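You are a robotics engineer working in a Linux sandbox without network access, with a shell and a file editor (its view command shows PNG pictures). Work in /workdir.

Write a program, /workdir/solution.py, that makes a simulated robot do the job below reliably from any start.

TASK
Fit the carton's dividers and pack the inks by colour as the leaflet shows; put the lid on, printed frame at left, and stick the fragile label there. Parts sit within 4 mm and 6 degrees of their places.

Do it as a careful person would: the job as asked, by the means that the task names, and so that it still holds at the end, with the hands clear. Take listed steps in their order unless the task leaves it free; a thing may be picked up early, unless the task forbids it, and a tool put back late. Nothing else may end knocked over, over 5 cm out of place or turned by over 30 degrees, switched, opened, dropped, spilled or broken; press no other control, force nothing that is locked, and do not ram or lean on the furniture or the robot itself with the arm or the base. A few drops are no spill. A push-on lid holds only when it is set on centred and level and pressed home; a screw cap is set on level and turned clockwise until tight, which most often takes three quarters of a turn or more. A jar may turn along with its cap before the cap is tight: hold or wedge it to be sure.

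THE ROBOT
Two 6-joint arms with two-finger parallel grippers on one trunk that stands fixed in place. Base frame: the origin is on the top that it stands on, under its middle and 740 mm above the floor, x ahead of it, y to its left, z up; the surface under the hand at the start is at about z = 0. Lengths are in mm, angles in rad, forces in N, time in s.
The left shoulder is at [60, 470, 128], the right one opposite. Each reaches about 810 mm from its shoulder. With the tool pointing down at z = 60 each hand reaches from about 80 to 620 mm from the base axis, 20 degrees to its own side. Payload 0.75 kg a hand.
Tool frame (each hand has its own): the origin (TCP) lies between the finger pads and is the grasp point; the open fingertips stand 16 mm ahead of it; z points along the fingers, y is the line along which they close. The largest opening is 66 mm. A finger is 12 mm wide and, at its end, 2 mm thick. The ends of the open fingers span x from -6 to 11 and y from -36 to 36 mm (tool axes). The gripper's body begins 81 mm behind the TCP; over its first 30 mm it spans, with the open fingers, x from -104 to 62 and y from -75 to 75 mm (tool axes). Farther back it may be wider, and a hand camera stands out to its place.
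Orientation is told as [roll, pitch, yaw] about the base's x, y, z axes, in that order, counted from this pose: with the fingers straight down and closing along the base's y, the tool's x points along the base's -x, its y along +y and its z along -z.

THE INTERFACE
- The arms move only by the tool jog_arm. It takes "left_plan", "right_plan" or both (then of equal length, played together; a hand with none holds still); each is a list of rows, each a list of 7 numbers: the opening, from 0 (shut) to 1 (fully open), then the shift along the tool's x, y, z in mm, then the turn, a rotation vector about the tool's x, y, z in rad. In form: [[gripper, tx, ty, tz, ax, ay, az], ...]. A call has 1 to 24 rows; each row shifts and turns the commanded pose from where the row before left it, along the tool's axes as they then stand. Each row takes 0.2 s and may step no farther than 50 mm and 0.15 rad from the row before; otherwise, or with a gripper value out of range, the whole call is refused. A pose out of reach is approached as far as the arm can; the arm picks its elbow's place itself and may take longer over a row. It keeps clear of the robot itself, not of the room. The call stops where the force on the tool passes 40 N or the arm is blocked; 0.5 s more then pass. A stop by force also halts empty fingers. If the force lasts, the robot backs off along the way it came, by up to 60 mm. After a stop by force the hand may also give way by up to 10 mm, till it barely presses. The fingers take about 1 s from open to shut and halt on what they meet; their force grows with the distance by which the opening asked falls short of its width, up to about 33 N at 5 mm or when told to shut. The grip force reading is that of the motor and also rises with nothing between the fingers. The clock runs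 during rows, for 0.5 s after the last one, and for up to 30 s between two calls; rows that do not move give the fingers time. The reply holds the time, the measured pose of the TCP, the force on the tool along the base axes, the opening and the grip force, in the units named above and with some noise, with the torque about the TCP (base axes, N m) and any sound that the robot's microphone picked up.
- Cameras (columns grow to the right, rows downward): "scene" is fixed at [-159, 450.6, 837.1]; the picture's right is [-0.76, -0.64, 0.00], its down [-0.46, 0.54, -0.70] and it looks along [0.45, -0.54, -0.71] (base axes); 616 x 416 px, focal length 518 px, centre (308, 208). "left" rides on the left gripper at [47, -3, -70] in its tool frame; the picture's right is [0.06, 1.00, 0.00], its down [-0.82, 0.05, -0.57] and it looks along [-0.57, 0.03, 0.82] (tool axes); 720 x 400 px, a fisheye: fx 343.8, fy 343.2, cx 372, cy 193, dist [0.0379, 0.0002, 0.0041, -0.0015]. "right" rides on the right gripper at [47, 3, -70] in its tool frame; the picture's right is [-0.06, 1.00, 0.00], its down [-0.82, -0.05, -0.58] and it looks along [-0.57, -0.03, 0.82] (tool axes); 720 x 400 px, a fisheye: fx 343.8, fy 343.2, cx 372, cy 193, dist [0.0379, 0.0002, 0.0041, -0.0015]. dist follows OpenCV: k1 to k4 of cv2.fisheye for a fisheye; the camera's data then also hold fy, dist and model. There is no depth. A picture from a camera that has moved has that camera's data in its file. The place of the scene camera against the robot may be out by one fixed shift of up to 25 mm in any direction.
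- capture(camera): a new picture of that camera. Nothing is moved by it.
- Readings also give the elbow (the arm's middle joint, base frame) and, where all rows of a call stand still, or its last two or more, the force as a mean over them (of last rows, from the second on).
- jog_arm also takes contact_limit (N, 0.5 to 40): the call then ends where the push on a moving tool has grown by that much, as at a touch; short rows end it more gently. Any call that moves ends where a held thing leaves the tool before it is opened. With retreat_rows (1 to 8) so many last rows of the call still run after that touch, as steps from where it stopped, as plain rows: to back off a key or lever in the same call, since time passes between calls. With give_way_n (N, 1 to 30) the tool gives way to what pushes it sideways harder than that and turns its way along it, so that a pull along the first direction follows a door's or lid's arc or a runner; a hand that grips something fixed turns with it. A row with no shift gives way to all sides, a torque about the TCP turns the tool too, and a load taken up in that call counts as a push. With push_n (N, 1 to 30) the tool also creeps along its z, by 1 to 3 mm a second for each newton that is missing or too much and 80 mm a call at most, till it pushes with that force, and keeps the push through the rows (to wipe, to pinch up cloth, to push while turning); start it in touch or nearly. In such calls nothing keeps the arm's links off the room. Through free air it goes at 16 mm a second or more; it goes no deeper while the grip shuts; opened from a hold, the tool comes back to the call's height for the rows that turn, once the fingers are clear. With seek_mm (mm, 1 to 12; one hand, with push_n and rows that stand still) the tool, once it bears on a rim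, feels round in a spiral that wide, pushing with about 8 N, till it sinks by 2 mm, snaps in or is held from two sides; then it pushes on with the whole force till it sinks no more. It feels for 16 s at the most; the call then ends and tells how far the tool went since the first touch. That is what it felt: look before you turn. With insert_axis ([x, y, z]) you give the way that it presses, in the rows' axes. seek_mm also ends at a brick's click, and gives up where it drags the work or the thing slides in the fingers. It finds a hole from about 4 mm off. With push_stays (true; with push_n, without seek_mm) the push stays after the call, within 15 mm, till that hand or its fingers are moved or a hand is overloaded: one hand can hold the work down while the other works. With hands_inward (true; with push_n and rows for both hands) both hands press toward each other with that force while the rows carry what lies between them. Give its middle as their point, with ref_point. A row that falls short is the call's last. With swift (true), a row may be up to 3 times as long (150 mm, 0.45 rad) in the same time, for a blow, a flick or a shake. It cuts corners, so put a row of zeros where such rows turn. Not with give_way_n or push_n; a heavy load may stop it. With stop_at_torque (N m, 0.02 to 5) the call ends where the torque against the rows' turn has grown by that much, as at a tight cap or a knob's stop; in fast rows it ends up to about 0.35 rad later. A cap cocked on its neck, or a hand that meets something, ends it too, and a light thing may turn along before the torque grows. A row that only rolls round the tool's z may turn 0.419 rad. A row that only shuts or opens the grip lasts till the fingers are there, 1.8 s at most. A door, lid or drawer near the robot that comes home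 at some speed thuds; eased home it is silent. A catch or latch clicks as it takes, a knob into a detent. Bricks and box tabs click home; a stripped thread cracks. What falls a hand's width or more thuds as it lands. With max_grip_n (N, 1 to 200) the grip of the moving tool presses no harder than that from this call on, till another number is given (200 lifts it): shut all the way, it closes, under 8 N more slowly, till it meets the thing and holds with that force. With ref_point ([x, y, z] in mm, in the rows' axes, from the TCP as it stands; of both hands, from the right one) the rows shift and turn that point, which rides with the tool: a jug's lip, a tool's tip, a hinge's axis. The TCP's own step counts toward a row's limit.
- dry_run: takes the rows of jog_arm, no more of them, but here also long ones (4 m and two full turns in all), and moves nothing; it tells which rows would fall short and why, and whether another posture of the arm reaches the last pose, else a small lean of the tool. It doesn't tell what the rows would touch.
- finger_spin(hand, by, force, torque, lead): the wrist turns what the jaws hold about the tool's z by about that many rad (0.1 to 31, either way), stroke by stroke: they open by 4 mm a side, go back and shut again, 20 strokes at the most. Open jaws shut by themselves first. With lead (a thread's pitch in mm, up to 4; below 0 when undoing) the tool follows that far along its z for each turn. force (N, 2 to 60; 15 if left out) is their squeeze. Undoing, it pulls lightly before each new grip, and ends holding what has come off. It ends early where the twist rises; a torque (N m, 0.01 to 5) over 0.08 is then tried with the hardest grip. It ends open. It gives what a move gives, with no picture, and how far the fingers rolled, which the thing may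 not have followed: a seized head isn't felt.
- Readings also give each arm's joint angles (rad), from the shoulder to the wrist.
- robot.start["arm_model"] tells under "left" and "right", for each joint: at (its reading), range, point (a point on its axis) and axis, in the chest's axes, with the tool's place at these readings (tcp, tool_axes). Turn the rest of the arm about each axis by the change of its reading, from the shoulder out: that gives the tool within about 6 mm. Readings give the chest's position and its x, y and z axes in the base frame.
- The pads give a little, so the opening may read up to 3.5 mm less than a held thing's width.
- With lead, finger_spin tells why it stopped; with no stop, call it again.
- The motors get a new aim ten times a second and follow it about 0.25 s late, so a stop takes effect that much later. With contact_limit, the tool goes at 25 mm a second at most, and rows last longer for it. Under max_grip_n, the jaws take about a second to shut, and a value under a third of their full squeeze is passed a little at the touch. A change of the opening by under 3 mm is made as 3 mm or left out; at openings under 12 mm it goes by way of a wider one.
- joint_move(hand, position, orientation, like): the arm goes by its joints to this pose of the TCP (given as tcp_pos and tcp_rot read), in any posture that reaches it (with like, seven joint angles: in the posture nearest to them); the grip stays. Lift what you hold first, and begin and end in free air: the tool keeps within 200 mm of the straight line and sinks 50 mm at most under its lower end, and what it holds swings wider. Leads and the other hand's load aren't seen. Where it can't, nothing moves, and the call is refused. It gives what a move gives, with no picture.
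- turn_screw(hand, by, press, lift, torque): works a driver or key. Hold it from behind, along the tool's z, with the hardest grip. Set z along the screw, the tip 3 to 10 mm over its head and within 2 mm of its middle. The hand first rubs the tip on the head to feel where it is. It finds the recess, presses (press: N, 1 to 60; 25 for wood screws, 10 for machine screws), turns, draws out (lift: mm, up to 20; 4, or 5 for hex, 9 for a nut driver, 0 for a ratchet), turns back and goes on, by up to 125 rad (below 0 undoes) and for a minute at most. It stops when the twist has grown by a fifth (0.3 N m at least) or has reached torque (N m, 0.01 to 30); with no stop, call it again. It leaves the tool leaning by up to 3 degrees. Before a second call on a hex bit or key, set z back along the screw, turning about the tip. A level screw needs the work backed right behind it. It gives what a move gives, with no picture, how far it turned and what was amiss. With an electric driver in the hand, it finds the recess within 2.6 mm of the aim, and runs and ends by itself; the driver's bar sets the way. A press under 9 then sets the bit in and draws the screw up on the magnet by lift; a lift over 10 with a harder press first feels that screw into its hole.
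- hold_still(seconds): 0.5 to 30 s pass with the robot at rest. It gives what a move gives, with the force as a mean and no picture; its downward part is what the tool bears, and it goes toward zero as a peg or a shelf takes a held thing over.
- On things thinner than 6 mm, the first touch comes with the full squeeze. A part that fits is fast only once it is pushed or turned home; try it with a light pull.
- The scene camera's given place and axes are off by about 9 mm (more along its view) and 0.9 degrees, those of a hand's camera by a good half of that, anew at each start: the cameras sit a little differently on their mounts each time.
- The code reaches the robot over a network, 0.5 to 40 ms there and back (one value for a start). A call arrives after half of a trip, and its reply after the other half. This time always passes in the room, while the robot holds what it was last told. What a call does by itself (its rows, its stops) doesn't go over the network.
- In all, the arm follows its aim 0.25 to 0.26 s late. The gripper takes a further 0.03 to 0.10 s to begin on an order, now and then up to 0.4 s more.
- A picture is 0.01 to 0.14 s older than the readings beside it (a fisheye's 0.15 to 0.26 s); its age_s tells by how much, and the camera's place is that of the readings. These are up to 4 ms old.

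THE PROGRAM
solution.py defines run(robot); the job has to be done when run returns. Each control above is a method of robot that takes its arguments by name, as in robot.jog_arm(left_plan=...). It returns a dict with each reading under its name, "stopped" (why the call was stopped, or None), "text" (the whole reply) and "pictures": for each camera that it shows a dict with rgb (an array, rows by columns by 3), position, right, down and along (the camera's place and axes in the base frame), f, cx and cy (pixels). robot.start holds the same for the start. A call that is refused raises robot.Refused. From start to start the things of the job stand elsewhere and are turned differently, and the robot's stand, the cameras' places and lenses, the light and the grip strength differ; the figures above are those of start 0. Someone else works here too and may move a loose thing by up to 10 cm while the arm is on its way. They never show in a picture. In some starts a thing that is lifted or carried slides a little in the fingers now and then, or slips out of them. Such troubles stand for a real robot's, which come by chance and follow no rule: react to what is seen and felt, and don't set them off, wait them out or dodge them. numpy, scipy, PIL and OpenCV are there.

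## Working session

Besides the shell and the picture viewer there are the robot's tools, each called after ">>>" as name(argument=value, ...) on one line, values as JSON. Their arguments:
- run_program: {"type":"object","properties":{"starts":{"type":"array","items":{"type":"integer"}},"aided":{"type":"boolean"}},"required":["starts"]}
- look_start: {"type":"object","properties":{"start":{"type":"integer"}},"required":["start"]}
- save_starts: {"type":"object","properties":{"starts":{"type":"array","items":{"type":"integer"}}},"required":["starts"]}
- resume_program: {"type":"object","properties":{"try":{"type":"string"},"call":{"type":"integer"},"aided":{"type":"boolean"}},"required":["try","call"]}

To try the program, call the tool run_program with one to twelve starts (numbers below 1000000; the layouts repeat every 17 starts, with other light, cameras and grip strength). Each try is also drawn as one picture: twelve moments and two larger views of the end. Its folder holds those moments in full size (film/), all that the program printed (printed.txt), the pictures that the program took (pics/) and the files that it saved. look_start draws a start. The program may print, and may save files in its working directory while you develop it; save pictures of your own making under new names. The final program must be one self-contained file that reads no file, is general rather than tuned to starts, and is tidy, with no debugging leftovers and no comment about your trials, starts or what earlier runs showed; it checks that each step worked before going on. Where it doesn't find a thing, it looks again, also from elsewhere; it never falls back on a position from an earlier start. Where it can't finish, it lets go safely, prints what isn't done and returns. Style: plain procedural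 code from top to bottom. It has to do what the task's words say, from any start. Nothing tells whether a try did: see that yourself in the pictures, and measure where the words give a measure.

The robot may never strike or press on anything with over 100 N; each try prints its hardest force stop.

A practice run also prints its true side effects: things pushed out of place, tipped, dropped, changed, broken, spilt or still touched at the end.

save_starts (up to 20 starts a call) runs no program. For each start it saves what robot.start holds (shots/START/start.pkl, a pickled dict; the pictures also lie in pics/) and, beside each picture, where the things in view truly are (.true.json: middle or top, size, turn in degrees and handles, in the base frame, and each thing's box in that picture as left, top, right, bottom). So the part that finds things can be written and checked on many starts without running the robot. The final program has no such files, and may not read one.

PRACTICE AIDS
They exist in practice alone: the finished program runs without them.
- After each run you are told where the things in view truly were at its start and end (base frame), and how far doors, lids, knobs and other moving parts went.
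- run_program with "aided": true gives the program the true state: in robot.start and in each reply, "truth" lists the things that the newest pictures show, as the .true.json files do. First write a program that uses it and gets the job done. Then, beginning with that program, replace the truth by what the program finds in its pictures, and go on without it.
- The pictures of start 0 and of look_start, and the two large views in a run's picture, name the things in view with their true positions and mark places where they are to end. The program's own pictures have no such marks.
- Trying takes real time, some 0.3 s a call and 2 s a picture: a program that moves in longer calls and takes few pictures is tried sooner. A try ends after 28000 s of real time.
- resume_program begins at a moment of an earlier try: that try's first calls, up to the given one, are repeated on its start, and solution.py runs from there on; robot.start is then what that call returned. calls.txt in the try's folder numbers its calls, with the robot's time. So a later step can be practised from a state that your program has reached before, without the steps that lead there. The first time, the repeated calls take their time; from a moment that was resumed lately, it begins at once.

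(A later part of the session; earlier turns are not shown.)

```bash
cd /workdir && cat src/00_head.py src/10_arm.py
```

```text
"""Packs eight ink bottles into a carton with dividers, puts the lid on and sticks the fragile label on it.

The hands first photograph the table from several sides. The edges of the things in these pictures give
both the things' places and the errors of the arms' readings. Every step then looks again from close by.
Poses are 4 x 4 matrices in mm; a thing's own frame lies at the middle of its foot, x along its length.
"""
import cv2
import numpy as np
from numpy.linalg import inv, norm
from scipy.linalg import block_diag
from scipy.optimize import least_squares
from scipy.spatial.transform import Rotation

# The robot.
SIDE = {"left": -1, "right": 1}
OTHER = {"left": "right", "right": "left"}
SHOULDER = {hand: np.array([60.0, -470.0 * side, 128.0]) for hand, side in SIDE.items()}
ELBOW_OFFSET, LINK, HAND, REACH = 59.55, 300.0, 199.8, 592.0
JOINT_LOW = np.array([-2.9, -1.7, 0.5, -2.9, -1.7, -2.95])
JOINT_HIGH = np.array([2.9, 1.17, 2.95, 2.9, 2.1, 2.95])
ERROR_SPREAD = np.repeat([7, 0.015, 0.015, 0.05, 5, 0.004], 3)
CAMERA_PLACE = {hand: (47.25, 2.75 * side, -69.8) for hand, side in SIDE.items()}
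CAMERA_TURN = {hand: Rotation.from_matrix(np.transpose([[-0.06 * side, 0.998, 0], [-0.817, -0.049 * side, -0.575],
                                                        [-0.574, -0.035 * side, 0.818]])).as_rotvec()
               for hand, side in SIDE.items()}
FULL_OPENING = 66.0
PAD = np.array([2.5, 0.0, 8.0])
# One finger in the tool frame, y counted from its pad: its silhouette, the rim of what it hides, and balls that hold it.
FINGER = np.array([[16.5, 20.7, -27.5], [8.46, 0.15, 15.5], [-1.63, 0, 14.9], [-19.7, 5.05, -35]])
FINGER_RIM = np.array([[24, 130, -37], [21, 24, -37], [9, -0.3, 16], [-2, -0.5, 15], [-23, 5.5, -45], [-30, 7.5, -65]])
FINGER_BALLS = np.array([[3, 1, 11, 4], [3, 4, 0, 7], [0, 9, -18, 13], [14, 16, -42, 16], [-14, 16, -42, 16],
                         [0, 18, -65, 26]])
BODY_BALLS = np.array([[0, 55, -96, 24], [0, -55, -96, 24], [0, 0, -100, 36], [55, 0, -84, 30], [-82, 0, -105, 28],
                       [0, 0, -150, 45], [0, 0, -200, 45]])

# The things. Plan: rectangles (x, y, length, width) that show their colour at the heights in levels. Bodies: blocks
# (x, y, length, width, rounding, height) to keep clear of. Width: where the fingers take it. Rise: the first, straight
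# lift. Carry: the hand's height on the way. Way in: shifts along it, heights and tilts that lead into its seat.
CARTON, LID, LABEL = (189, 93, 55), (198, 102, 50), (46, 74, 0.3)
PITCH, FLOOR, LID_SEAT = 45.0, 3.0, 34.0
FAR_EDGE = 560.0
SET_DOWN = [(0, 48, 0), (0, 14, 0)]
KINDS = {
    "carton": dict(plan=[(0, 0, 189, 93)], levels=(2, 53), cell=4, period=180, foot=3, view=250, width=3, squeeze=12,
                   rise=10, carry=142, way_in=SET_DOWN,
                   bodies=[(0, 0, 189, 93, 0, 3), (-93, 0, 3, 93, 0, 55), (93, 0, 3, 93, 0, 55),
                           (0, -45, 189, 3, 0, 55), (0, 45, 189, 3, 0, 55)]),
    "long divider": dict(plan=[(0, 0, 181, 3)], levels=(19, 39), cell=3, period=180, foot=6, view=200, width=3,
                         squeeze=25, rise=20, carry=145, bodies=[(0, 0, 181, 3, 0, 46)],
                         way_in=[(0, 100, 0.2), (0, 72, 0.2), (0, 56, 0.2), (-3, 53, 0.12), (-6, 49, 0.05), (-8, 42, 0.02)]),
    "short divider": dict(plan=[(0, 0, 85, 3)], levels=(19, 39), cell=3, period=180, foot=6, view=170, width=3,
                          squeeze=25, rise=20, carry=145, bodies=[(0, 0, 85, 3, 0, 46)],
                          way_in=[(0, 90, 0), (0, 56, 0)]),
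    "bottle": dict(plan=[(0, 0, 16, 16)], levels=(63, 75), cell=2.5, period=1, foot=0, view=160, width=23.5, squeeze=25,
                   rise=10, carry=172, way_in=[(0, 92, 0), (0, 57, 0)], bodies=[(0, 0, 0, 0, 19, 54), (0, 0, 0, 0, 12, 78)]),
    "fallen bottle": dict(plan=[(30.5, 0, 14, 16), (-3, 0, 5, 26)], levels=(29,), cell=2, period=360, foot=0, view=200,
                          width=23.5, squeeze=33, rise=20, carry=172, way_in=SET_DOWN, bodies=[(0, 0, 44, 0, 19, 38)]),
    "lid": dict(plan=[(0, 0, 198, 102)], levels=(3, 48), cell=4, period=180, foot=0, view=250, width=10, squeeze=33,
                rise=10, carry=174, way_in=[(0, 61, 0), (0, 26, 0)], bodies=[(0, 0, 198, 102, 0, 50), (0, 0, 64, 10, 0, 75)]),
    "label": dict(plan=[(0, 0, 46, 74)], levels=(0,), cell=2, period=180, foot=75.3, view=160, width=0.3, squeeze=25,
                  rise=45, carry=190, way_in=[(0, 35, 0), (0, 0, 0)], bodies=[(0, 0, 46, 74, 0, 1)]),
    "rack": dict(plan=[(0, 0, 181, 3), (0, -38, 85, 3), (0, -76, 85, 3), (0, -114, 85, 3)], levels=(9, 39), cell=4,
                 period=360, foot=6, bodies=[(0, -57, 60, 145, 0, 15)]),
    "mat": dict(plan=[(0, 0, 245, 150)], levels=(3,), cell=4, period=180, foot=0, covered=0,
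                bodies=[(0, 0, 245, 150, 0, 3)]),
    "feeder": dict(bodies=[(0, 0, 120, 118, 0, 75)]),
    "trunk": dict(bodies=[(0, 0, 0, 0, 58, 70), (0, 0, 0, 0, 40, 900), (60, 470, 0, 0, 70, 170),
                          (60, -470, 0, 0, 70, 170)]),
    "guard": dict(bodies=[(60, 470, 0, 0, 120, 100), (60, -470, 0, 0, 120, 100)]),
}
# The zones round its shoulders that the robot keeps its hands out of, and the pose of a bottle on its side.
GUARD = {"kind": "guard", "pose": np.eye(4)}
ON_ITS_SIDE = np.array([[0, 0, 1, -39], [0, 1, 0, 0], [-1, 0, 0, 19], [0, 0, 0, 1.0]])
# Where a thing is aimed when it has come down on a rim: a little off its seat, to one side after another.
SIDESTEPS = [(0, 0), (0, 0), (0, 0), (0, 1.8), (0, -1.8), (1.8, 0), (-1.8, 0)]

# The leaflet, seen from the carton's printed side: the inks from left to right, and the middle of the lid's frame.
BACK_ROW, FRONT_ROW = ("green", "blue", "red", "yellow"), ("red", "yellow", "green", "blue")
FRAME_X = -66.2

# Colours: hue, its range, saturations, values; and the mixes of red, green and blue that bring out an edge.
TABLE_COLOUR = np.array([123.0, 154.0, 134.0])
COLOURS = {"card": (35, 22, (0.2, 0.78), (30, 400)), "white": (0, 180, (0, 0.12), (120, 500)),
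           "navy": (212, 25, (0.15, 0.7), (20, 130)), "red": (0, 16, (0.25, 1), (70, 500)),
           "green": (138, 20, (0.36, 1), (60, 500)), "blue": (212, 18, (0.3, 1), (85, 500)),
           "yellow": (64, 21, (0.3, 1), (85, 500))}
CARD, BRIGHT, WHITE, GLASS = np.array([[1, 0, -1], [0.7, 0.4, 0.1], [1, -0.9, 0.5], [0, -0.6, -0.6]])
INK = {"red": np.array([1, -0.5, -0.5]), "green": np.array([-0.8, 1.1, -0.3]),
       "blue": np.array([-0.8, -0.1, 1]), "yellow": np.array([0.6, 0.6, -1])}

# Places, headings and leans of the hands for the first pictures.
SURVEY = {"left": [(190, 400, 260, 0, 0), (350, 280, 230, 0, 0), (170, 190, 260, -0.3, 0.15), (220, 50, 210, 0, 0),
                   (330, 60, 220, 1.4, 0), (300, 220, 230, -1.57, 0.1), (400, 130, 200, -2.5, 0), (300, 270, 180, -1.45, 0.7)],
          "right": [(190, -400, 260, 0, 0), (390, -470, 230, 0, 0), (330, -330, 260, -1.4, 0), (350, -230, 230, 0, 0),
                    (170, -190, 260, 0.3, 0.15), (220, -50, 210, 0, 0), (330, -60, 220, -1.4, 0), (300, -220, 230, 1.57, 0.1),
                    (400, -130, 200, 2.5, 0), (400, -330, 230, 2.7, 0), (300, -470, 250, 2.6, 0), (300, -270, 180, 1.45, 0.7)]}
UP = np.array([0.0, 0.0, 1.0])

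world, arms, things = {}, {}, []


class Stuck(Exception):
    """The job cannot go on."""


class Slipped(Exception):
    """A hand has lost what it held."""
# ---------------------------------------------------------------- poses and kinematics

def pose(place=(0, 0, 0), turn=(0, 0, 0)):
    """4 x 4 matrix from a position and a rotation vector."""
    m = np.eye(4)
    m[:3, :3] = cv2.Rodrigues(np.array(turn, float))[0]
    m[:3, 3] = place
    return m


def twist(m):
    """Position and rotation vector of a 4 x 4 matrix."""
    return np.r_[m[:3, 3], Rotation.from_matrix(m[:3, :3]).as_rotvec()]


def upright(x, y, z, yaw=0.0):
    return pose((x, y, z), (0, 0, yaw))


def raised(m, height):
    return pose((0, 0, height)) @ m


def heading(m):
    return np.arctan2(m[1, 0], m[0, 0])


def distance(a, b):
    """How far two poses lie apart, a turn counting by what it moves 60 mm from its axis."""
    return norm(twist(inv(a) @ b) * (1, 1, 1, 60, 60, 60))


def wrapped(angle, period=2 * np.pi):
    return (angle + period / 2) % period - period / 2


def carried(m, points):
    return np.asarray(points) @ m[:3, :3].T + m[:3, 3]


def pointing(place, yaw, lean=0.0):
    """Tool pose with the fingers down, the camera facing yaw and the fingers leant that way."""
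    return upright(*place, yaw) @ pose(turn=(0, np.pi - lean, 0))


def forward(hand, q):
    upper = pose(SHOULDER[hand], (0, 0, q[0])) @ pose(turn=(0, q[1], 0))
    fore = upper @ pose((ELBOW_OFFSET, 0, LINK), (0, q[2], 0)) @ pose((0, 0, LINK), (0, 0, q[3]))
    return fore @ pose(turn=(0, q[4], 0)) @ pose((0, 0, HAND), (0, 0, q[5]))


def inverse(hand, tool, near):
    """Joint angles for a tool pose, with the wrist in the posture nearest to the given angles."""
    x, y, z = tool[:3, 3] - HAND * tool[:3, 2] - SHOULDER[hand]
    upper, kink = np.hypot(ELBOW_OFFSET, LINK), np.arctan2(ELBOW_OFFSET, LINK)
    bend = np.arccos(np.clip((x * x + y * y + z * z - upper ** 2 - LINK ** 2) / (2 * upper * LINK), -1, 1))
    lift = np.arctan2(np.hypot(x, y), z) - np.arctan2(LINK * np.sin(bend), upper + LINK * np.cos(bend))
    arm = [np.arctan2(y, x), lift - kink, bend + kink]
    m = (pose(turn=(0, 0, arm[0])) @ pose(turn=(0, lift + bend, 0))).T @ tool
    sign = 1 if m[0, 2] * np.cos(near[3]) + m[1, 2] * np.sin(near[3]) > 0 else -1
    return np.r_[arm, np.arctan2(sign * m[1, 2], sign * m[0, 2]), sign * np.arccos(np.clip(m[2, 2], -1, 1)),
                 np.arctan2(sign * m[2, 1], -sign * m[2, 0])]


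def within_limits(q):
    return bool(np.all((q > JOINT_LOW) & (q < JOINT_HIGH)))


def joints(hand):
    """The arm's joint angles as the motors read them."""
    reply, side = world["reply"], SIDE[hand]
    tool = pose(reply[hand + "_tcp_pos"], Rotation.from_euler("xyz", reply[hand + "_tcp_rot"]).as_rotvec())
    near = np.array(reply[hand + "_joint angles"])[[0, 1, 3, 4, 5, 6]] * [side, 1, 1, side, 1, side]
    return inverse(hand, tool @ pointing((0, 0, 0), 0), near)


def base_error(hand, errors):
    return pose(SHOULDER[hand] + errors[12:15], errors[15:18]) @ pose(-SHOULDER[hand])


def true_tool(hand, q, errors):
    """Where the tool truly is at these readings. Errors: camera mount, joint zeros, arm base; six each."""
    return base_error(hand, errors) @ forward(hand, q + errors[6:12])


def mount(hand, errors):
    """The camera's pose in the tool frame."""
    return pose(errors[:3]) @ pose(CAMERA_PLACE[hand], errors[3:6]) @ pose(turn=CAMERA_TURN[hand])


def tool_now(hand):
    return true_tool(hand, joints(hand), arms[hand]["errors"])


def readings_for(hand, tool, near=np.zeros(6)):
    """The joint readings at which the tool truly has this pose."""
    errors = arms[hand]["errors"]
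    return inverse(hand, inv(base_error(hand, errors)) @ tool, near) - errors[6:12]


# ---------------------------------------------------------------- moving

def lead(hand, q, way):
    """How far the joints' aim has to lie beyond q, against sag and against friction in the way they go."""
    tool = forward(hand, q)
    reach = np.hypot(*(tool[:2, 3] - 130 * tool[:2, 2] - SHOULDER[hand][:2]))
    sag = np.array([0, 0.038 * reach, 10, 0, 0, 0])
    friction = np.array([4.5, 0.025 * reach, 8, 3, 3, 4])
    return (friction * way - sag) / 1000


def drive(hand, path, learn=1.0):
    """Takes the arm through these joint readings, and tells whether it got to the end without a stop. A joint
    does not turn back for a trifle. The share learn of the miss at the end is allowed for from then on."""
    arm, rows, stopped = arms[hand], [], None
    for q in path:
        going = np.abs(q - arm["at"]) > np.where((q - arm["at"]) * arm["way"] < 0, 0.003, 0.0004)
        arm["way"], arm["at"] = np.where(going, np.sign(q - arm["at"]), arm["way"]), np.where(going, q, arm["at"])
        aim = forward(hand, arm["at"] + lead(hand, arm["at"], arm["way"]))
        rows += [[arm["opening"] / FULL_OPENING, *step.tolist()] for step in short_steps(twist(inv(arm["aim"]) @ aim))]
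        arm["aim"] = aim
    while rows and not stopped:
        world["reply"] = world["robot"].jog_arm(**{hand + "_plan": rows[:24]})
        rows, stopped = rows[24:], world["reply"]["stopped"]
    if stopped:
        log("STOP", hand, stopped[:150])
        arm["way"], learn = np.zeros(6), 1.0
    take_bearings(hand, learn)
    if arm["holds"] and ("left the tool" in str(stopped) or world["reply"][hand + "_opening"] < 0.4 * arm["holds"]["width"] - 0.3):
        raise Slipped(hand)
    return not stopped


def take_bearings(hand, share=1.0):
    """Draws the reckoned place of the joints, and of their aim, toward what the motors read."""
    arm = arms[hand]
    arm["at"] = arm["at"] + share * (joints(hand) - arm["at"])
    arm["aim"] = forward(hand, arm["at"] + lead(hand, arm["at"], arm["way"]))


def swing(hand, q):
    """Goes to these readings in a move by joints, which alone takes the wrist through its straight posture."""
    tool, side = forward(hand, q) @ pointing((0, 0, 0), 0), SIDE[hand]
    arms[hand]["way"] = np.sign(q - joints(hand))
    world["reply"] = world["robot"].joint_move(
        hand=hand, position=tool[:3, 3].tolist(), orientation=Rotation.from_matrix(tool[:3, :3]).as_euler("xyz").tolist(),
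        like=np.insert(q * [side, 1, 1, side, 1, side], 2, 0).tolist())
    log("NOTE swing", hand, q, world["reply"]["stopped"])
    take_bearings(hand)


def short_steps(row):
    """A shift and turn, cut into steps that the robot takes."""
    count = int(max(norm(row[:3]) / 48, norm(row[3:]) / 0.145)) + 1
    marks = [pose(*np.split(row * k / count, 2)) for k in range(count + 1)]
    return [twist(inv(a) @ b) for a, b in zip(marks, marks[1:])]


def ease(hand):
    """Takes the push off a tool that bears on something."""
    arms[hand].update(at=joints(hand), way=np.zeros(6))
    drive(hand, [joints(hand)], 0)


def rows_needed(start, end, step):
    change = twist(inv(start) @ end)
    return max(norm(change[:3]) / step, norm(change[3:]) / 0.11)


def straight(start, end, step):
    count, change = int(rows_needed(start, end, step)) + 1, twist(inv(start) @ end)
    return [start @ pose(*np.split(change * k / count, 2)) for k in range(1, count + 1)]


def postures(hand, tools, q):
    """The readings q, and those for the tool poses that follow on, each in the posture of the one before."""
    path = [q]
    for tool in tools:
        path.append(readings_for(hand, tool, path[-1]))
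    return path


def follow(hand, tools, learn=1.0):
    """Takes the tool through these poses and lets it come to rest."""
    path = postures(hand, tools, joints(hand))
    return drive(hand, path[1:] + path[-1:], learn)


def slide(hand, target, step=20, learn=1.0):
    """Moves the tool along a straight line."""
    return follow(hand, straight(tool_now(hand), target, step), learn)


def approach(hand, start, end, learn=0.7):
    """Goes on from one pose to another by short steps, which in free air bring the tool ever closer to that line.
    Tells whether it got there without coming down on something."""
    stops = [start] + straight(start, end, 12)
    for a, b in zip(stops, stops[1:]):
        if not follow(hand, straight(a, b, 5), learn) or tool_now(hand)[2, 3] - b[2, 3] > 6:
            return False
    return True


def lifted(hand, tool, height):
    """The pose raised to at least that height, and drawn in toward the shoulder as far as that needs."""
    tool = raised(tool, max(0, height - tool[2, 3]))
    wrist = tool[:3, 3] - HAND * tool[:3, 2] - SHOULDER[hand]
    excess = max(0, 1 - np.sqrt(REACH ** 2 - wrist[2] ** 2) / norm(wrist[:2]))
    return pose((*-excess * wrist[:2], 0)) @ tool


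def hand_balls(tool, opening=FULL_OPENING):
    """Centres and radii of balls that hold the hand."""
    fingers = FINGER_BALLS + (0, opening / 2, 0, 0)
    balls = np.vstack([fingers, fingers * (1, -1, 1, 1), BODY_BALLS])
    return carried(tool, balls[:, :3]), balls[:, 3]


def hand_gap(tool, other_tool, opening=FULL_OPENING):
    (centres, radii), (other_centres, _) = hand_balls(tool, opening), hand_balls(other_tool, opening)
    return np.min(norm(centres[:, None] - other_centres, axis=2) - radii[:, None] - radii)


def route(hand, target, height):
    """Joint readings that lead up, across at that height with all joints turning evenly, and down to a pose."""
    up, down = (postures(hand, straight(tool, lifted(hand, tool, height), 25), q)
                for tool, q in ((tool_now(hand), joints(hand)), (target, readings_for(hand, target))))
    marks = [forward(hand, q) for q in np.linspace(up[-1], down[-1], 11)]
    count = int(10 * max(rows_needed(a, b, 32) for a, b in zip(marks, marks[1:]))) + 2
    across = [readings_for(hand, lifted(hand, true_tool(hand, q, arms[hand]["errors"]), height), q)
              for q in np.linspace(up[-1], down[-1], count)]
    return up[1:] + across[1:-1] + down[::-1]


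def take_route(hand, path):
    stretched = [k for k, q in enumerate(path[:-1]) if abs(q[4]) < 0.15]
    if stretched:
        drive(hand, path[:stretched[0]])
        path = path[stretched[-1] + 1:]
        swing(hand, path[0])
    drive(hand, path + path[-1:])


def park(hand):
    take_route(hand, route(hand, pointing((230, -430 * SIDE[hand], 260), 0), 200))


def travel(hand, target, height=140, make_way=True):
    """Takes the tool to a pose by way of that height, and tells whether it got there. If the other hand is in
    the way, that one makes way, or else this one goes round by its resting place."""
    for again in (False, True):
        tools = [true_tool(hand, q, arms[hand]["errors"]) for q in route(hand, target, height)]
        if again or min(hand_gap(tool, tool_now(OTHER[hand])) for tool in tools) < (30 if make_way else 10):
            park(OTHER[hand] if make_way else hand)
        take_route(hand, route(hand, target, height))
        if distance(tool_now(hand), target) < 25:
            return True
        log("NOTE short of target", hand, twist(inv(target) @ tool_now(hand)), joints(hand), world["reply"]["text"].split("\n")[-2:])
    return False


def set_fingers(hand, opening, **options):
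    """Opens or shuts the fingers, and gives the opening that they come to."""
    arms[hand]["opening"] = opening
    row = [opening / FULL_OPENING, 0, 0, 0, 0, 0, 0]
    world["reply"] = world["robot"].jog_arm(**{hand + "_plan": [row] * 3}, **options)
    return world["reply"][hand + "_opening"]
```

```bash
cd /workdir && cat src/40_plan.py
```

```text
# ---------------------------------------------------------------- choosing grips, places and viewpoints

def comfort(hand, tool, opening, others, via=None):
    """How well a tool pose, reached by way of another, suits: the room round the hand, less marks for strain.
    Below -50 if it won't do."""
    q, above = readings_for(hand, tool), readings_for(hand, raised(tool, 10) if via is None else via)
    if not (within_limits(q) and within_limits(above)):
        return -1000
    centres, radii = hand_balls(tool, opening)
    room = min(np.min(gaps(centres, others + [GUARD]) - radii), np.min(centres[:, 2] - radii))
    beyond = np.max(centres[:, 0] + radii - 0.4 * centres[:, 2] - FAR_EDGE)
    strain = 30 * max(0, 0.9 - above[2]) + 15 * max(0, 0.45 - abs(q[4])) + 0.3 * abs(q[5]) + 2 * abs(q[3])
    return min(room, 12) - 100 * (room < 0) - np.clip(beyond / 4, 0, 12) - strain


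def gripping(point, yaw, lean, roll=0.0):
    """Tool pose with the middle of the pads at that point."""
    return pointing(point, yaw, lean) @ pose(turn=(0, 0, roll)) @ pose(-PAD)


def grips(kind):
    """The ways to handle a thing: tool poses in its own frame for taking and for putting it, and a mark for
    awkwardness. The label is pinched by a free corner, and laid with its far part touching down first."""
    both = (0, np.pi)
    if kind == "label":
        return [(gripping((-13 * side, -27, 0), side * (yaw - np.pi / 2) + np.pi / 2, lean, roll),
                 gripping((-10.5 * side, -27, 12), side * (yaw - np.pi / 2) + np.pi / 2, 1.15, roll), 4 * yaw + 40 * (1.4 - lean))
                for side in (1, -1) for yaw in (0.3, 0.55, 0.8, 1.05) for lean in (1.4, 1.22) for roll in (-np.pi / 2, np.pi / 2)]
    if kind == "bottle":
        ways = [((0, 0, 68), 0, lean) for lean in (0, 0.2, 0.4, 0.6)]
    elif kind == "fallen bottle":
        return [(gripping((29, 0, 19), yaw, lean * way),) * 2 + (10 * abs(lean - 0.7),)
                for yaw, way in ((0, -1), (np.pi, 1)) for lean in (-0.4, 0, 0.25, 0.5, 0.75)]
    elif kind == "long divider":
        ways = [((0, 0, 37), 0, lean) for lean in (0.3, 0.6)]
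    elif kind == "short divider":
        ways = [((x, 0, 38), 0, lean) for x in (-21, 21) for lean in (0, 0.3, 0.6)]
    elif kind == "lid":
        ways = [((x, 0, 68), yaw, lean) for x in (0, -16, 16) for yaw in both for lean in (0, 0.25, 0.5, 0.75)]
    else:
        ways = [((0, y, 45), yaw, lean) for y in (-45, 45) for yaw in both for lean in (0, 0.3, 0.6)]
    return [(gripping(*way), gripping(*way), 8 * way[2] + abs(way[0][0]) / 4) for way in ways]


def alike(kind):
    """The turns after which a thing looks the same."""
    count = 18 if "bottle" in kind else 2 if "divider" in kind else 1
    frame = ON_ITS_SIDE if kind == "fallen bottle" else np.eye(4)
    return [frame @ upright(0, 0, 0, 2 * np.pi * k / count) @ inv(frame) for k in range(count)]


def way_in(way, goal):
    """The poses by which a thing comes to its goal."""
    return [raised(goal @ pose((x, 0, 0), (0, -tilt, 0)), z) for x, z, tilt in way]


def putting_comfort(hand, thing, goal, grip):
    kind, tool = KINDS[thing["kind"]], raised(goal @ grip, 5 if thing["kind"] == "label" else 0)
    return comfort(hand, tool, kind["width"] + 10, apart_from(thing), way_in(kind["way_in"], goal)[0] @ grip)


def choose(thing, goal):
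    """The best hand and grip for bringing a thing to a goal, and which way round to count it at both ends.
    Grips like those that have failed on it are marked down."""
    kind, best = KINDS[thing["kind"]], {"mark": -50}
    others, turns = [other for other in things if other is not thing], alike(thing["kind"])
    for hand in SIDE:
        for grip, putting_grip, awkward in grips(thing["kind"]):
            tools = [thing["pose"] @ turn @ grip for turn in turns]
            taking = [comfort(hand, tool, gape(thing), others, raised(tool, kind["rise"]))
                      - 6 * sum(distance(tool, failed) < 25 for failed in thing.get("failed", [])) for tool in tools]
            if max(taking) < -50:
                continue
            putting = [putting_comfort(hand, thing, goal @ turn, putting_grip) for turn in turns]
            mark = max(taking) + max(putting) - awkward
            if mark > best["mark"]:
                best = {"mark": mark, "thing": thing, "hand": hand, "grip": grip, "putting grip": putting_grip,
                        "turn from": turns[np.argmax(taking)], "turn to": turns[np.argmax(putting)]}
    return best


def gape(thing):
    """How wide the fingers open to take a thing."""
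    return KINDS[thing["kind"]]["width"] + (16 if thing["kind"] == "label" else 24)


def room_for(thing, place, others):
    """How far from the others a thing would stand at a place."""
    _, _, length, width, rounding, _ = KINDS[thing["kind"]]["bodies"][0]
    foot = grid(np.linspace(-0.5, 0.5, 9) * length, np.linspace(-0.5, 0.5, 5) * width, 0)
    return gaps(carried(place, foot), others).min() - rounding


def carton_goal():
    """Where to pack the carton: on the mat, its print toward the robot, clear of things, in easy reach of both
    arms, and where it leaves the way to the label open once its lid is on."""
    carton, lid, (mat_x, mat_y) = world["carton"], world["lid"], world["mat"]["pose"][:2, 3]
    places = [upright(mat_x + x, mat_y + y, 3, -np.pi / 2) for x in (-35, -20, -5, 10) for y in range(-80, 81, 10)]
    marks = [min(room_for(carton, place, apart_from(carton)), 25) - norm(place[:2, 3] - (260, -15)) / 8 for place in places]
    everything = list(things)
    for k, place in enumerate(places):
        closed = dict(lid, pose=raised(place, LID_SEAT))
        things[:] = [things[0], world["rack"], world["label"], world["feeder"]]
        marks[k] += max(choose(lid, closed["pose"])["mark"], -10) / 3
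        things.append(closed)
        marks[k] += choose(world["label"], label_goal(closed))["mark"]
    things[:] = everything
    return places[np.argmax(marks)]


def label_goal(lid):
    return lid["pose"] @ upright(FRAME_X, 0, LID[2])


def free_places(thing, room):
    """The poses on the table in which a thing would have that much room all round, the nearest first."""
    others = apart_from(thing) + [world["mat"], GUARD]
    places = [upright(x, y, 0, yaw) for x in range(140, 441, 30) for y in range(-460, 221, 30) for yaw in np.arange(8) * np.pi / 4]
    return sorted((place for place in places if room_for(thing, place, others) > room), key=lambda place: distance(place, thing["pose"]))


def stopover(thing, goal):
    """A free place on the table to which a thing can be brought, and from there on to its goal."""
    best = (-50, None)
    for place in free_places(thing, 12):
        start, thing["pose"] = thing["pose"], place
        onward = choose(thing, goal)["mark"]
        thing["pose"] = start
        if onward > best[0]:
            best = max(best, (min(onward, choose(thing, place)["mark"]), place), key=lambda pair: pair[0])
        if best[0] > 8:
            break
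    if best[1] is None:
        raise Stuck("no grip reaches the " + thing["name"])
    return best[1]


def viewpoint(hand, point, reach, yaw, lean):
    """The tool pose from which the camera sees a point between the open fingers, that far away."""
    return pointing(point, yaw, lean) @ pose(-carried(mount(hand, arms[hand]["errors"]), reach * np.array([0, -0.1, 1])))


def look_at(hand, thing, yaw=None):
    """Finds a thing anew from close by; failing that, from farther off and from other sides. Gives the picture."""
    kind = KINDS[thing["kind"]]
    point = carried(thing["pose"], UP * kind["bodies"][-1][5] * 0.8)
    yaw = heading(tool_now(hand)) + np.pi if yaw is None else yaw
    arms[hand]["opening"] = FULL_OPENING
    for reach, side in ((kind["view"], 0), (290, 0), (290, 1.6), (330, -1.6), (330, np.pi)):
        ways = [(turn, lean) for turn in np.radians(np.arange(-180, 180, 20)) for lean in (0, 0.25, 0.5)]
        tools = [viewpoint(hand, point, reach, yaw + side + turn, lean) for turn, lean in ways]
        marks = [comfort(hand, tool, FULL_OPENING, things) - 5 * abs(turn) - 14 * lean for tool, (turn, lean) in zip(tools, ways)]
        if max(marks) > -50 and travel(hand, tools[np.argmax(marks)]):
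            shot = develop(capture(hand))
            keep("look", shot, thing)
            if refresh(shot, thing, 0.62) or has_tipped(shot, thing):
                thing["seen by"] = hand
                return shot
    raise Stuck("lost sight of the " + thing["name"])


def watch(hand, point, reach, attempt=0):
    """Takes a picture, from the side, of what the other hand does at that point; each attempt from another angle."""
    yaws = np.roll((1.0, 1.2, 1.4, 1.7, 2.0, 0.6), 3 * (attempt % 2))
    posts = [viewpoint(hand, point, reach, SIDE[hand] * yaw, lean) for yaw in yaws for lean in (0.5, 0.35)]
    marks = [comfort(hand, post, FULL_OPENING, things) + min(0, hand_gap(post, tool_now(OTHER[hand])) - 40) - k
             for k, post in enumerate(posts)]
    arms[hand]["opening"] = FULL_OPENING
    if max(marks) > -50 and distance(tool_now(hand), posts[np.argmax(marks)]) > 15:
        travel(hand, posts[np.argmax(marks)], make_way=False)
    return develop(capture(hand))
```

```bash
cd /workdir && cat src/50_do.py
```

```text
# ---------------------------------------------------------------- taking and putting

def is_still_there(hand, thing):
    """Checks, just before a grip, that the thing has not been moved since it was looked at."""
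    shot = watch(OTHER[hand], thing["pose"][:3, 3], 220) if thing["kind"] == "label" else develop(capture(hand))
    keep("hover", shot, thing)
    sighting = sight_at(shot, thing, thing["pose"], 2)
    log("      hover", thing["name"], sighting and ("%.2f %.2f" % (sighting["fit"], sighting["share"]), twist(inv(thing["pose"]) @ standing([sighting], thing["pose"]))[[0, 1, 5]] * (1, 1, 57)))
    return bool(sighting) and sighting["fit"] > 0.55 and distance(standing([sighting], thing["pose"]), thing["pose"]) < 6


def close_on(plan):
    """Brings the open fingers round the thing and shuts them. Tells whether they hold it."""
    hand, thing, kind = plan["hand"], plan["thing"], KINDS[plan["thing"]["kind"]]
    target = thing["pose"] @ plan["turn from"] @ plan["grip"]
    ready, arms[hand]["opening"] = target @ pose((0, 0, -33)), gape(thing)
    if not (travel(hand, ready, kind["carry"] if thing["kind"] == "label" else 130) and is_still_there(hand, thing)):
        return False
    approach(hand, ready, target)
    miss = twist(inv(target) @ tool_now(hand))
    if np.all(np.abs(miss[:3]) < (4, 5, 5)):
        width = set_fingers(hand, 0, max_grip_n=kind["squeeze"])
        log("take", thing["name"], hand, "mark %.0f lean %.1f" % (plan["mark"], np.arccos(-plan["grip"][2, 2])), width, miss[:3])
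        if 0.4 * kind["width"] - 0.3 < width < kind["width"] + 2.5:
            plan.update(held=inv(plan["putting grip"] @ pose((miss[0], 0, miss[2]), (0, miss[4], 0))), width=width)
            return True
        set_fingers(hand, gape(thing))
    log("NOTE miss", miss)
    slide(hand, ready)
    return False


def take(thing, goal):
    """Grips a thing so that it can be brought to a goal, and lifts it. Gives the plan, with the thing's pose
    in the tool frame."""
    kind = thing["kind"]
    for _ in range(8):
        plan, before = choose(thing, goal), thing["pose"]
        if "hand" in plan:
            target = before @ plan["turn from"] @ plan["grip"]
            look_at(plan["hand"], thing, SIDE[plan["hand"]] * 1.2 if kind == "label" else heading(target) + np.pi)
        else:
            move(thing, stopover(thing, goal))
        if thing["kind"] != kind:
            raise Slipped(thing["seen by"])
        if "hand" not in plan or distance(thing["pose"], before) > 10:
            log("MOVED", thing["name"], before[:2, 3], thing["pose"][:2, 3])
        elif close_on(plan):
            plan["from"], arms[plan["hand"]]["holds"] = thing["pose"], plan
            thing.pop("holder", None)
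            slide(plan["hand"], raised(tool_now(plan["hand"]), KINDS[kind]["rise"]), 8)
            return plan
        else:
            log("RETAKE", thing["name"])
            thing.setdefault("failed", []).append(target)
    raise Stuck("could not grip the " + thing["name"])


def bring(plan, way, goal):
    """Carries the held thing to where its way into a goal begins. Tells whether it got there."""
    return travel(plan["hand"], way_in(way, goal)[0] @ inv(plan["held"]), KINDS[plan["thing"]["kind"]]["carry"])


def lower(plan, way, goal):
    """Lowers the held thing into its goal, till it is pressed down there or rests on something else.
    Gives the height at which it stays."""
    hand = plan["hand"]
    tools = [place @ inv(plan["held"]) for place in way_in(way, goal) + [raised(goal, -7)]]
    for start, end in zip(tools, tools[1:]):
        if not approach(hand, start, end, 0.7 if start is tools[0] else 0):
            break
        if start is tools[0]: log("      e0", (tool_now(hand) - end)[:3, 3])  # DEV
    height = (tool_now(hand) @ plan["held"] - goal)[2, 3]
    log("   lower", "end", (tool_now(hand) @ plan["held"] - goal)[:2, 3], "height %.1f" % height)
    ease(hand)
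    return height


def let_go(hand):
    kind, arms[hand]["holds"] = arms[hand]["holds"]["thing"]["kind"], None
    set_fingers(hand, KINDS[kind]["width"] + 10)
    slide(hand, raised(tool_now(hand), 28))


def put_down(plan, place, turn):
    """Stands the held thing at a place outside the carton, and lets go of it."""
    for sidestep in SIDESTEPS[2:]:
        goal = pose((*sidestep, 0)) @ place @ turn
        if not bring(plan, SET_DOWN, goal):
            raise Stuck("could not put the " + plan["thing"]["name"] + " down")
        if lower(plan, SET_DOWN, goal) < 10:
            break
    let_go(plan["hand"])
    put_at(plan["thing"], place)


def recover(hand, thing):
    """Finds a thing that has slipped out of a hand or fallen over."""
    plan, arms[hand]["holds"] = arms[hand]["holds"], None
    log("SLIPPED", thing["name"], plan and ((tool_now(hand) @ plan["held"])[:3, 3], plan["from"][:3, 3]))
    if plan and thing["kind"] != "label":
        lost_at = tool_now(hand) @ plan["held"]
        put_at(thing, upright(*lost_at[:2, 3], KINDS[thing["kind"]]["foot"], heading(lost_at)))
        truth_dump()
    look_at(hand, thing)


def move(thing, goal):
    """Stands a thing elsewhere on the table."""
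    for _ in range(3):
        try:
            plan = take(thing, goal)
            put_down(plan, goal, plan["turn to"])
        except Slipped as slip:
            recover(slip.args[0], thing)
            continue
        look_at(plan["hand"], thing)
        probe(plan, "done")
        if norm((thing["pose"] - goal)[:2, 3]) < 30:
            return
    raise Stuck("could not move the " + thing["name"])


def stand_up(bottle):
    """Stands a fallen bottle on its foot again, at the nearest place that has room for a leaning hand."""
    place = (free_places(bottle, 40) or free_places(bottle, 10) or [bottle["pose"]])[0]
    plan = take(bottle, place @ inv(ON_ITS_SIDE))
    put_down(plan, place @ inv(ON_ITS_SIDE), plan["turn to"])
    bottle.update(kind="bottle", pose=place)


# ---------------------------------------------------------------- fitting things in

def measure_held(plan, shot, eye):
    """Finds how a divider or the lid sits in the fingers. Eye is the tool's pose in the camera's frame."""
    thing, guess = plan["thing"], eye @ plan["held"]
    if "divider" in thing["kind"]:
        face = grid(np.linspace(-30, 30, 12), np.linspace(12, 30, 4), 0)[..., [0, 2, 1]].reshape(-1, 3)
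        shot = likeness(shot, project(shot["lens"], carried(guess, face)))
        thing = {**thing, "gripped at": inv(plan["held"])[0, 3]}
    sighting = sight(shot, thing, guess, (3, 1, 5, 0.01, 0.08, 0.01))
    log("      in hand %.2f" % quality(sighting), sighting and twist(inv(guess) @ sighting["seen_as"]) * (1, 1, 1, 57, 57, 57))
    if quality(sighting) > 0.5:
        plan["held"] = inv(eye) @ sighting["seen_as"]


def measure_label(plan, shot, eye):
    """Finds how the label sits in the fingers. On its way it stands out flat, in the plane of the pads."""
    grip, corner = plan["grip"], carried(plan["grip"], PAD)
    level = gripping(corner, np.arctan2(grip[1, 2], grip[0, 2]), np.pi / 2, np.sign(grip[2, 1]) * np.pi / 2)
    sighting = sight(shot, plan["thing"], eye @ inv(level), (5, 5, 3, 0.05, 0.05, 0.08))
    if quality(sighting) < 0.4:
        raise Slipped(plan["hand"])
    off = level @ inv(eye) @ sighting["seen_as"]
    shift = (plan["putting grip"] @ inv(level))[:3, :3] @ (carried(off, corner) - corner)
    log("      in hand %.2f" % quality(sighting), shift, np.degrees(heading(off)), "azimuth", np.arctan2(grip[1, 2], grip[0, 2]))
    plan["held"] = inv(plan["putting grip"]) @ upright(*corner + shift, heading(off)) @ pose(-corner)


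def observe(plan, base, attempt):
    """Lets the free hand look at the held thing over its base, and notes where the two truly are.
    Tells whether the base is still about where it was."""
    hand, kind, before = plan["hand"], plan["thing"]["kind"], base["pose"]
    shot = watch(OTHER[hand], carried(before, UP * 60), 290, attempt)
    keep("watch", shot, base, plan)
    if not refresh(shot, base, 0.45):
        look_at(OTHER[hand], base)
        return False
    seen, shifted = base["pose"], distance(base["pose"], before)
    put_at(base, seen @ plan.setdefault("bias", inv(seen) @ before if shifted < 4 else np.eye(4)))
    if shifted < 12 and kind != "bottle":
        eye = inv(camera(shot)) @ seen @ inv(base["pose"]) @ tool_now(hand)
        probe(plan, "before")
        (measure_label if kind == "label" else measure_held)(plan, shot, eye)
    return shifted < 12


def hover(plan, base, seat):
    """Holds the thing over its seat, wherever the base has got to. Tells whether the hand can go on from there."""
    def reaches():
        return putting_comfort(plan["hand"], plan["thing"], base["pose"] @ seat @ plan["turn to"], inv(plan["held"])) > -125

    for attempt in range(4):
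        if not (reaches() and bring(plan, KINDS[plan["thing"]["kind"]]["way_in"], base["pose"] @ seat @ plan["turn to"])):
            break
        if observe(plan, base, attempt):
            return reaches()
        log("MOVED", base["name"], base["pose"][:2, 3])
    return False


def insert(plan, seat):
    """Lowers the held thing into its seat in the carton, trying again where it comes down on a rim.
    A bottle may have swung in the fingers then, so it is soon given up to be gripped anew."""
    carton, is_bottle = world["carton"], plan["thing"]["kind"] == "bottle"
    for sidestep in SIDESTEPS[:2] if is_bottle else SIDESTEPS:
        if not hover(plan, carton, seat):
            break
        probe(plan, "over")
        goal = pose((*sidestep, 0)) @ carton["pose"] @ seat @ plan["turn to"]
        if lower(plan, KINDS[plan["thing"]["kind"]]["way_in"], goal) < (15 if is_bottle else 9):
            return True
        log("BLOCKED", plan["thing"]["name"])
        probe(plan, "blocked")
        slide(plan["hand"], raised(tool_now(plan["hand"]), 25), 8)
    return False


def is_seated(hand, thing, base):
    """Whether the thing is seen within 4 mm and 6 degrees of its seat; in doubt the hand looks from other sides."""
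    top, yaw = UP * KINDS[thing["kind"]]["bodies"][-1][5], heading(tool_now(hand)) + np.pi
    for turn in (0, 1.2, -1.2):
        shot = look_at(hand, base, yaw + turn)
        keep("seated", shot, thing)
        expected = inv(camera(shot)) @ thing["pose"]
        sighting = sight(shot, thing, expected, (2, 2, 5, 0.03, 0.03, 0.02))
        log("      seated %.2f" % quality(sighting), sighting and twist(inv(expected) @ sighting["seen_as"]) * (1, 1, 1, 57, 57, 57))
        if quality(sighting) > 0.55:
            off = inv(expected) @ sighting["seen_as"]
            if np.abs(carried(off, top) - top).max() < 4 and norm(twist(off)[3:]) < np.radians(6):
                return True
        log("NOTE doubt", thing["name"])
    return False


def fit_in(thing, seat):
    """Brings a thing to its seat in the carton, and checks that it sits there."""
    carton = world["carton"]
    for _ in range(7):
        try:
            if thing["kind"] == "fallen bottle":
                stand_up(thing)
            hand = choose(thing, carton["pose"] @ seat).get("hand", "left")
            if carton["seen by"] != hand:
                look_at(hand, carton)
            plan = take(thing, carton["pose"] @ seat)
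            if not insert(plan, seat):
                log("NOTE put back", thing["name"])
                put_down(plan, plan["from"], plan["turn from"])
                continue
        except Slipped as slip:
            recover(slip.args[0], thing)
            continue
        let_go(plan["hand"])
        thing.update(holder=carton, seat=seat @ plan["turn to"])
        put_at(carton, carton["pose"])
        seated = is_seated(plan["hand"], thing, thing if thing["kind"] == "lid" else carton)
        probe(plan, "done")
        if seated:
            return
        log("UNSEATED", thing["name"])
    raise Stuck("could not fit the " + thing["name"])
```

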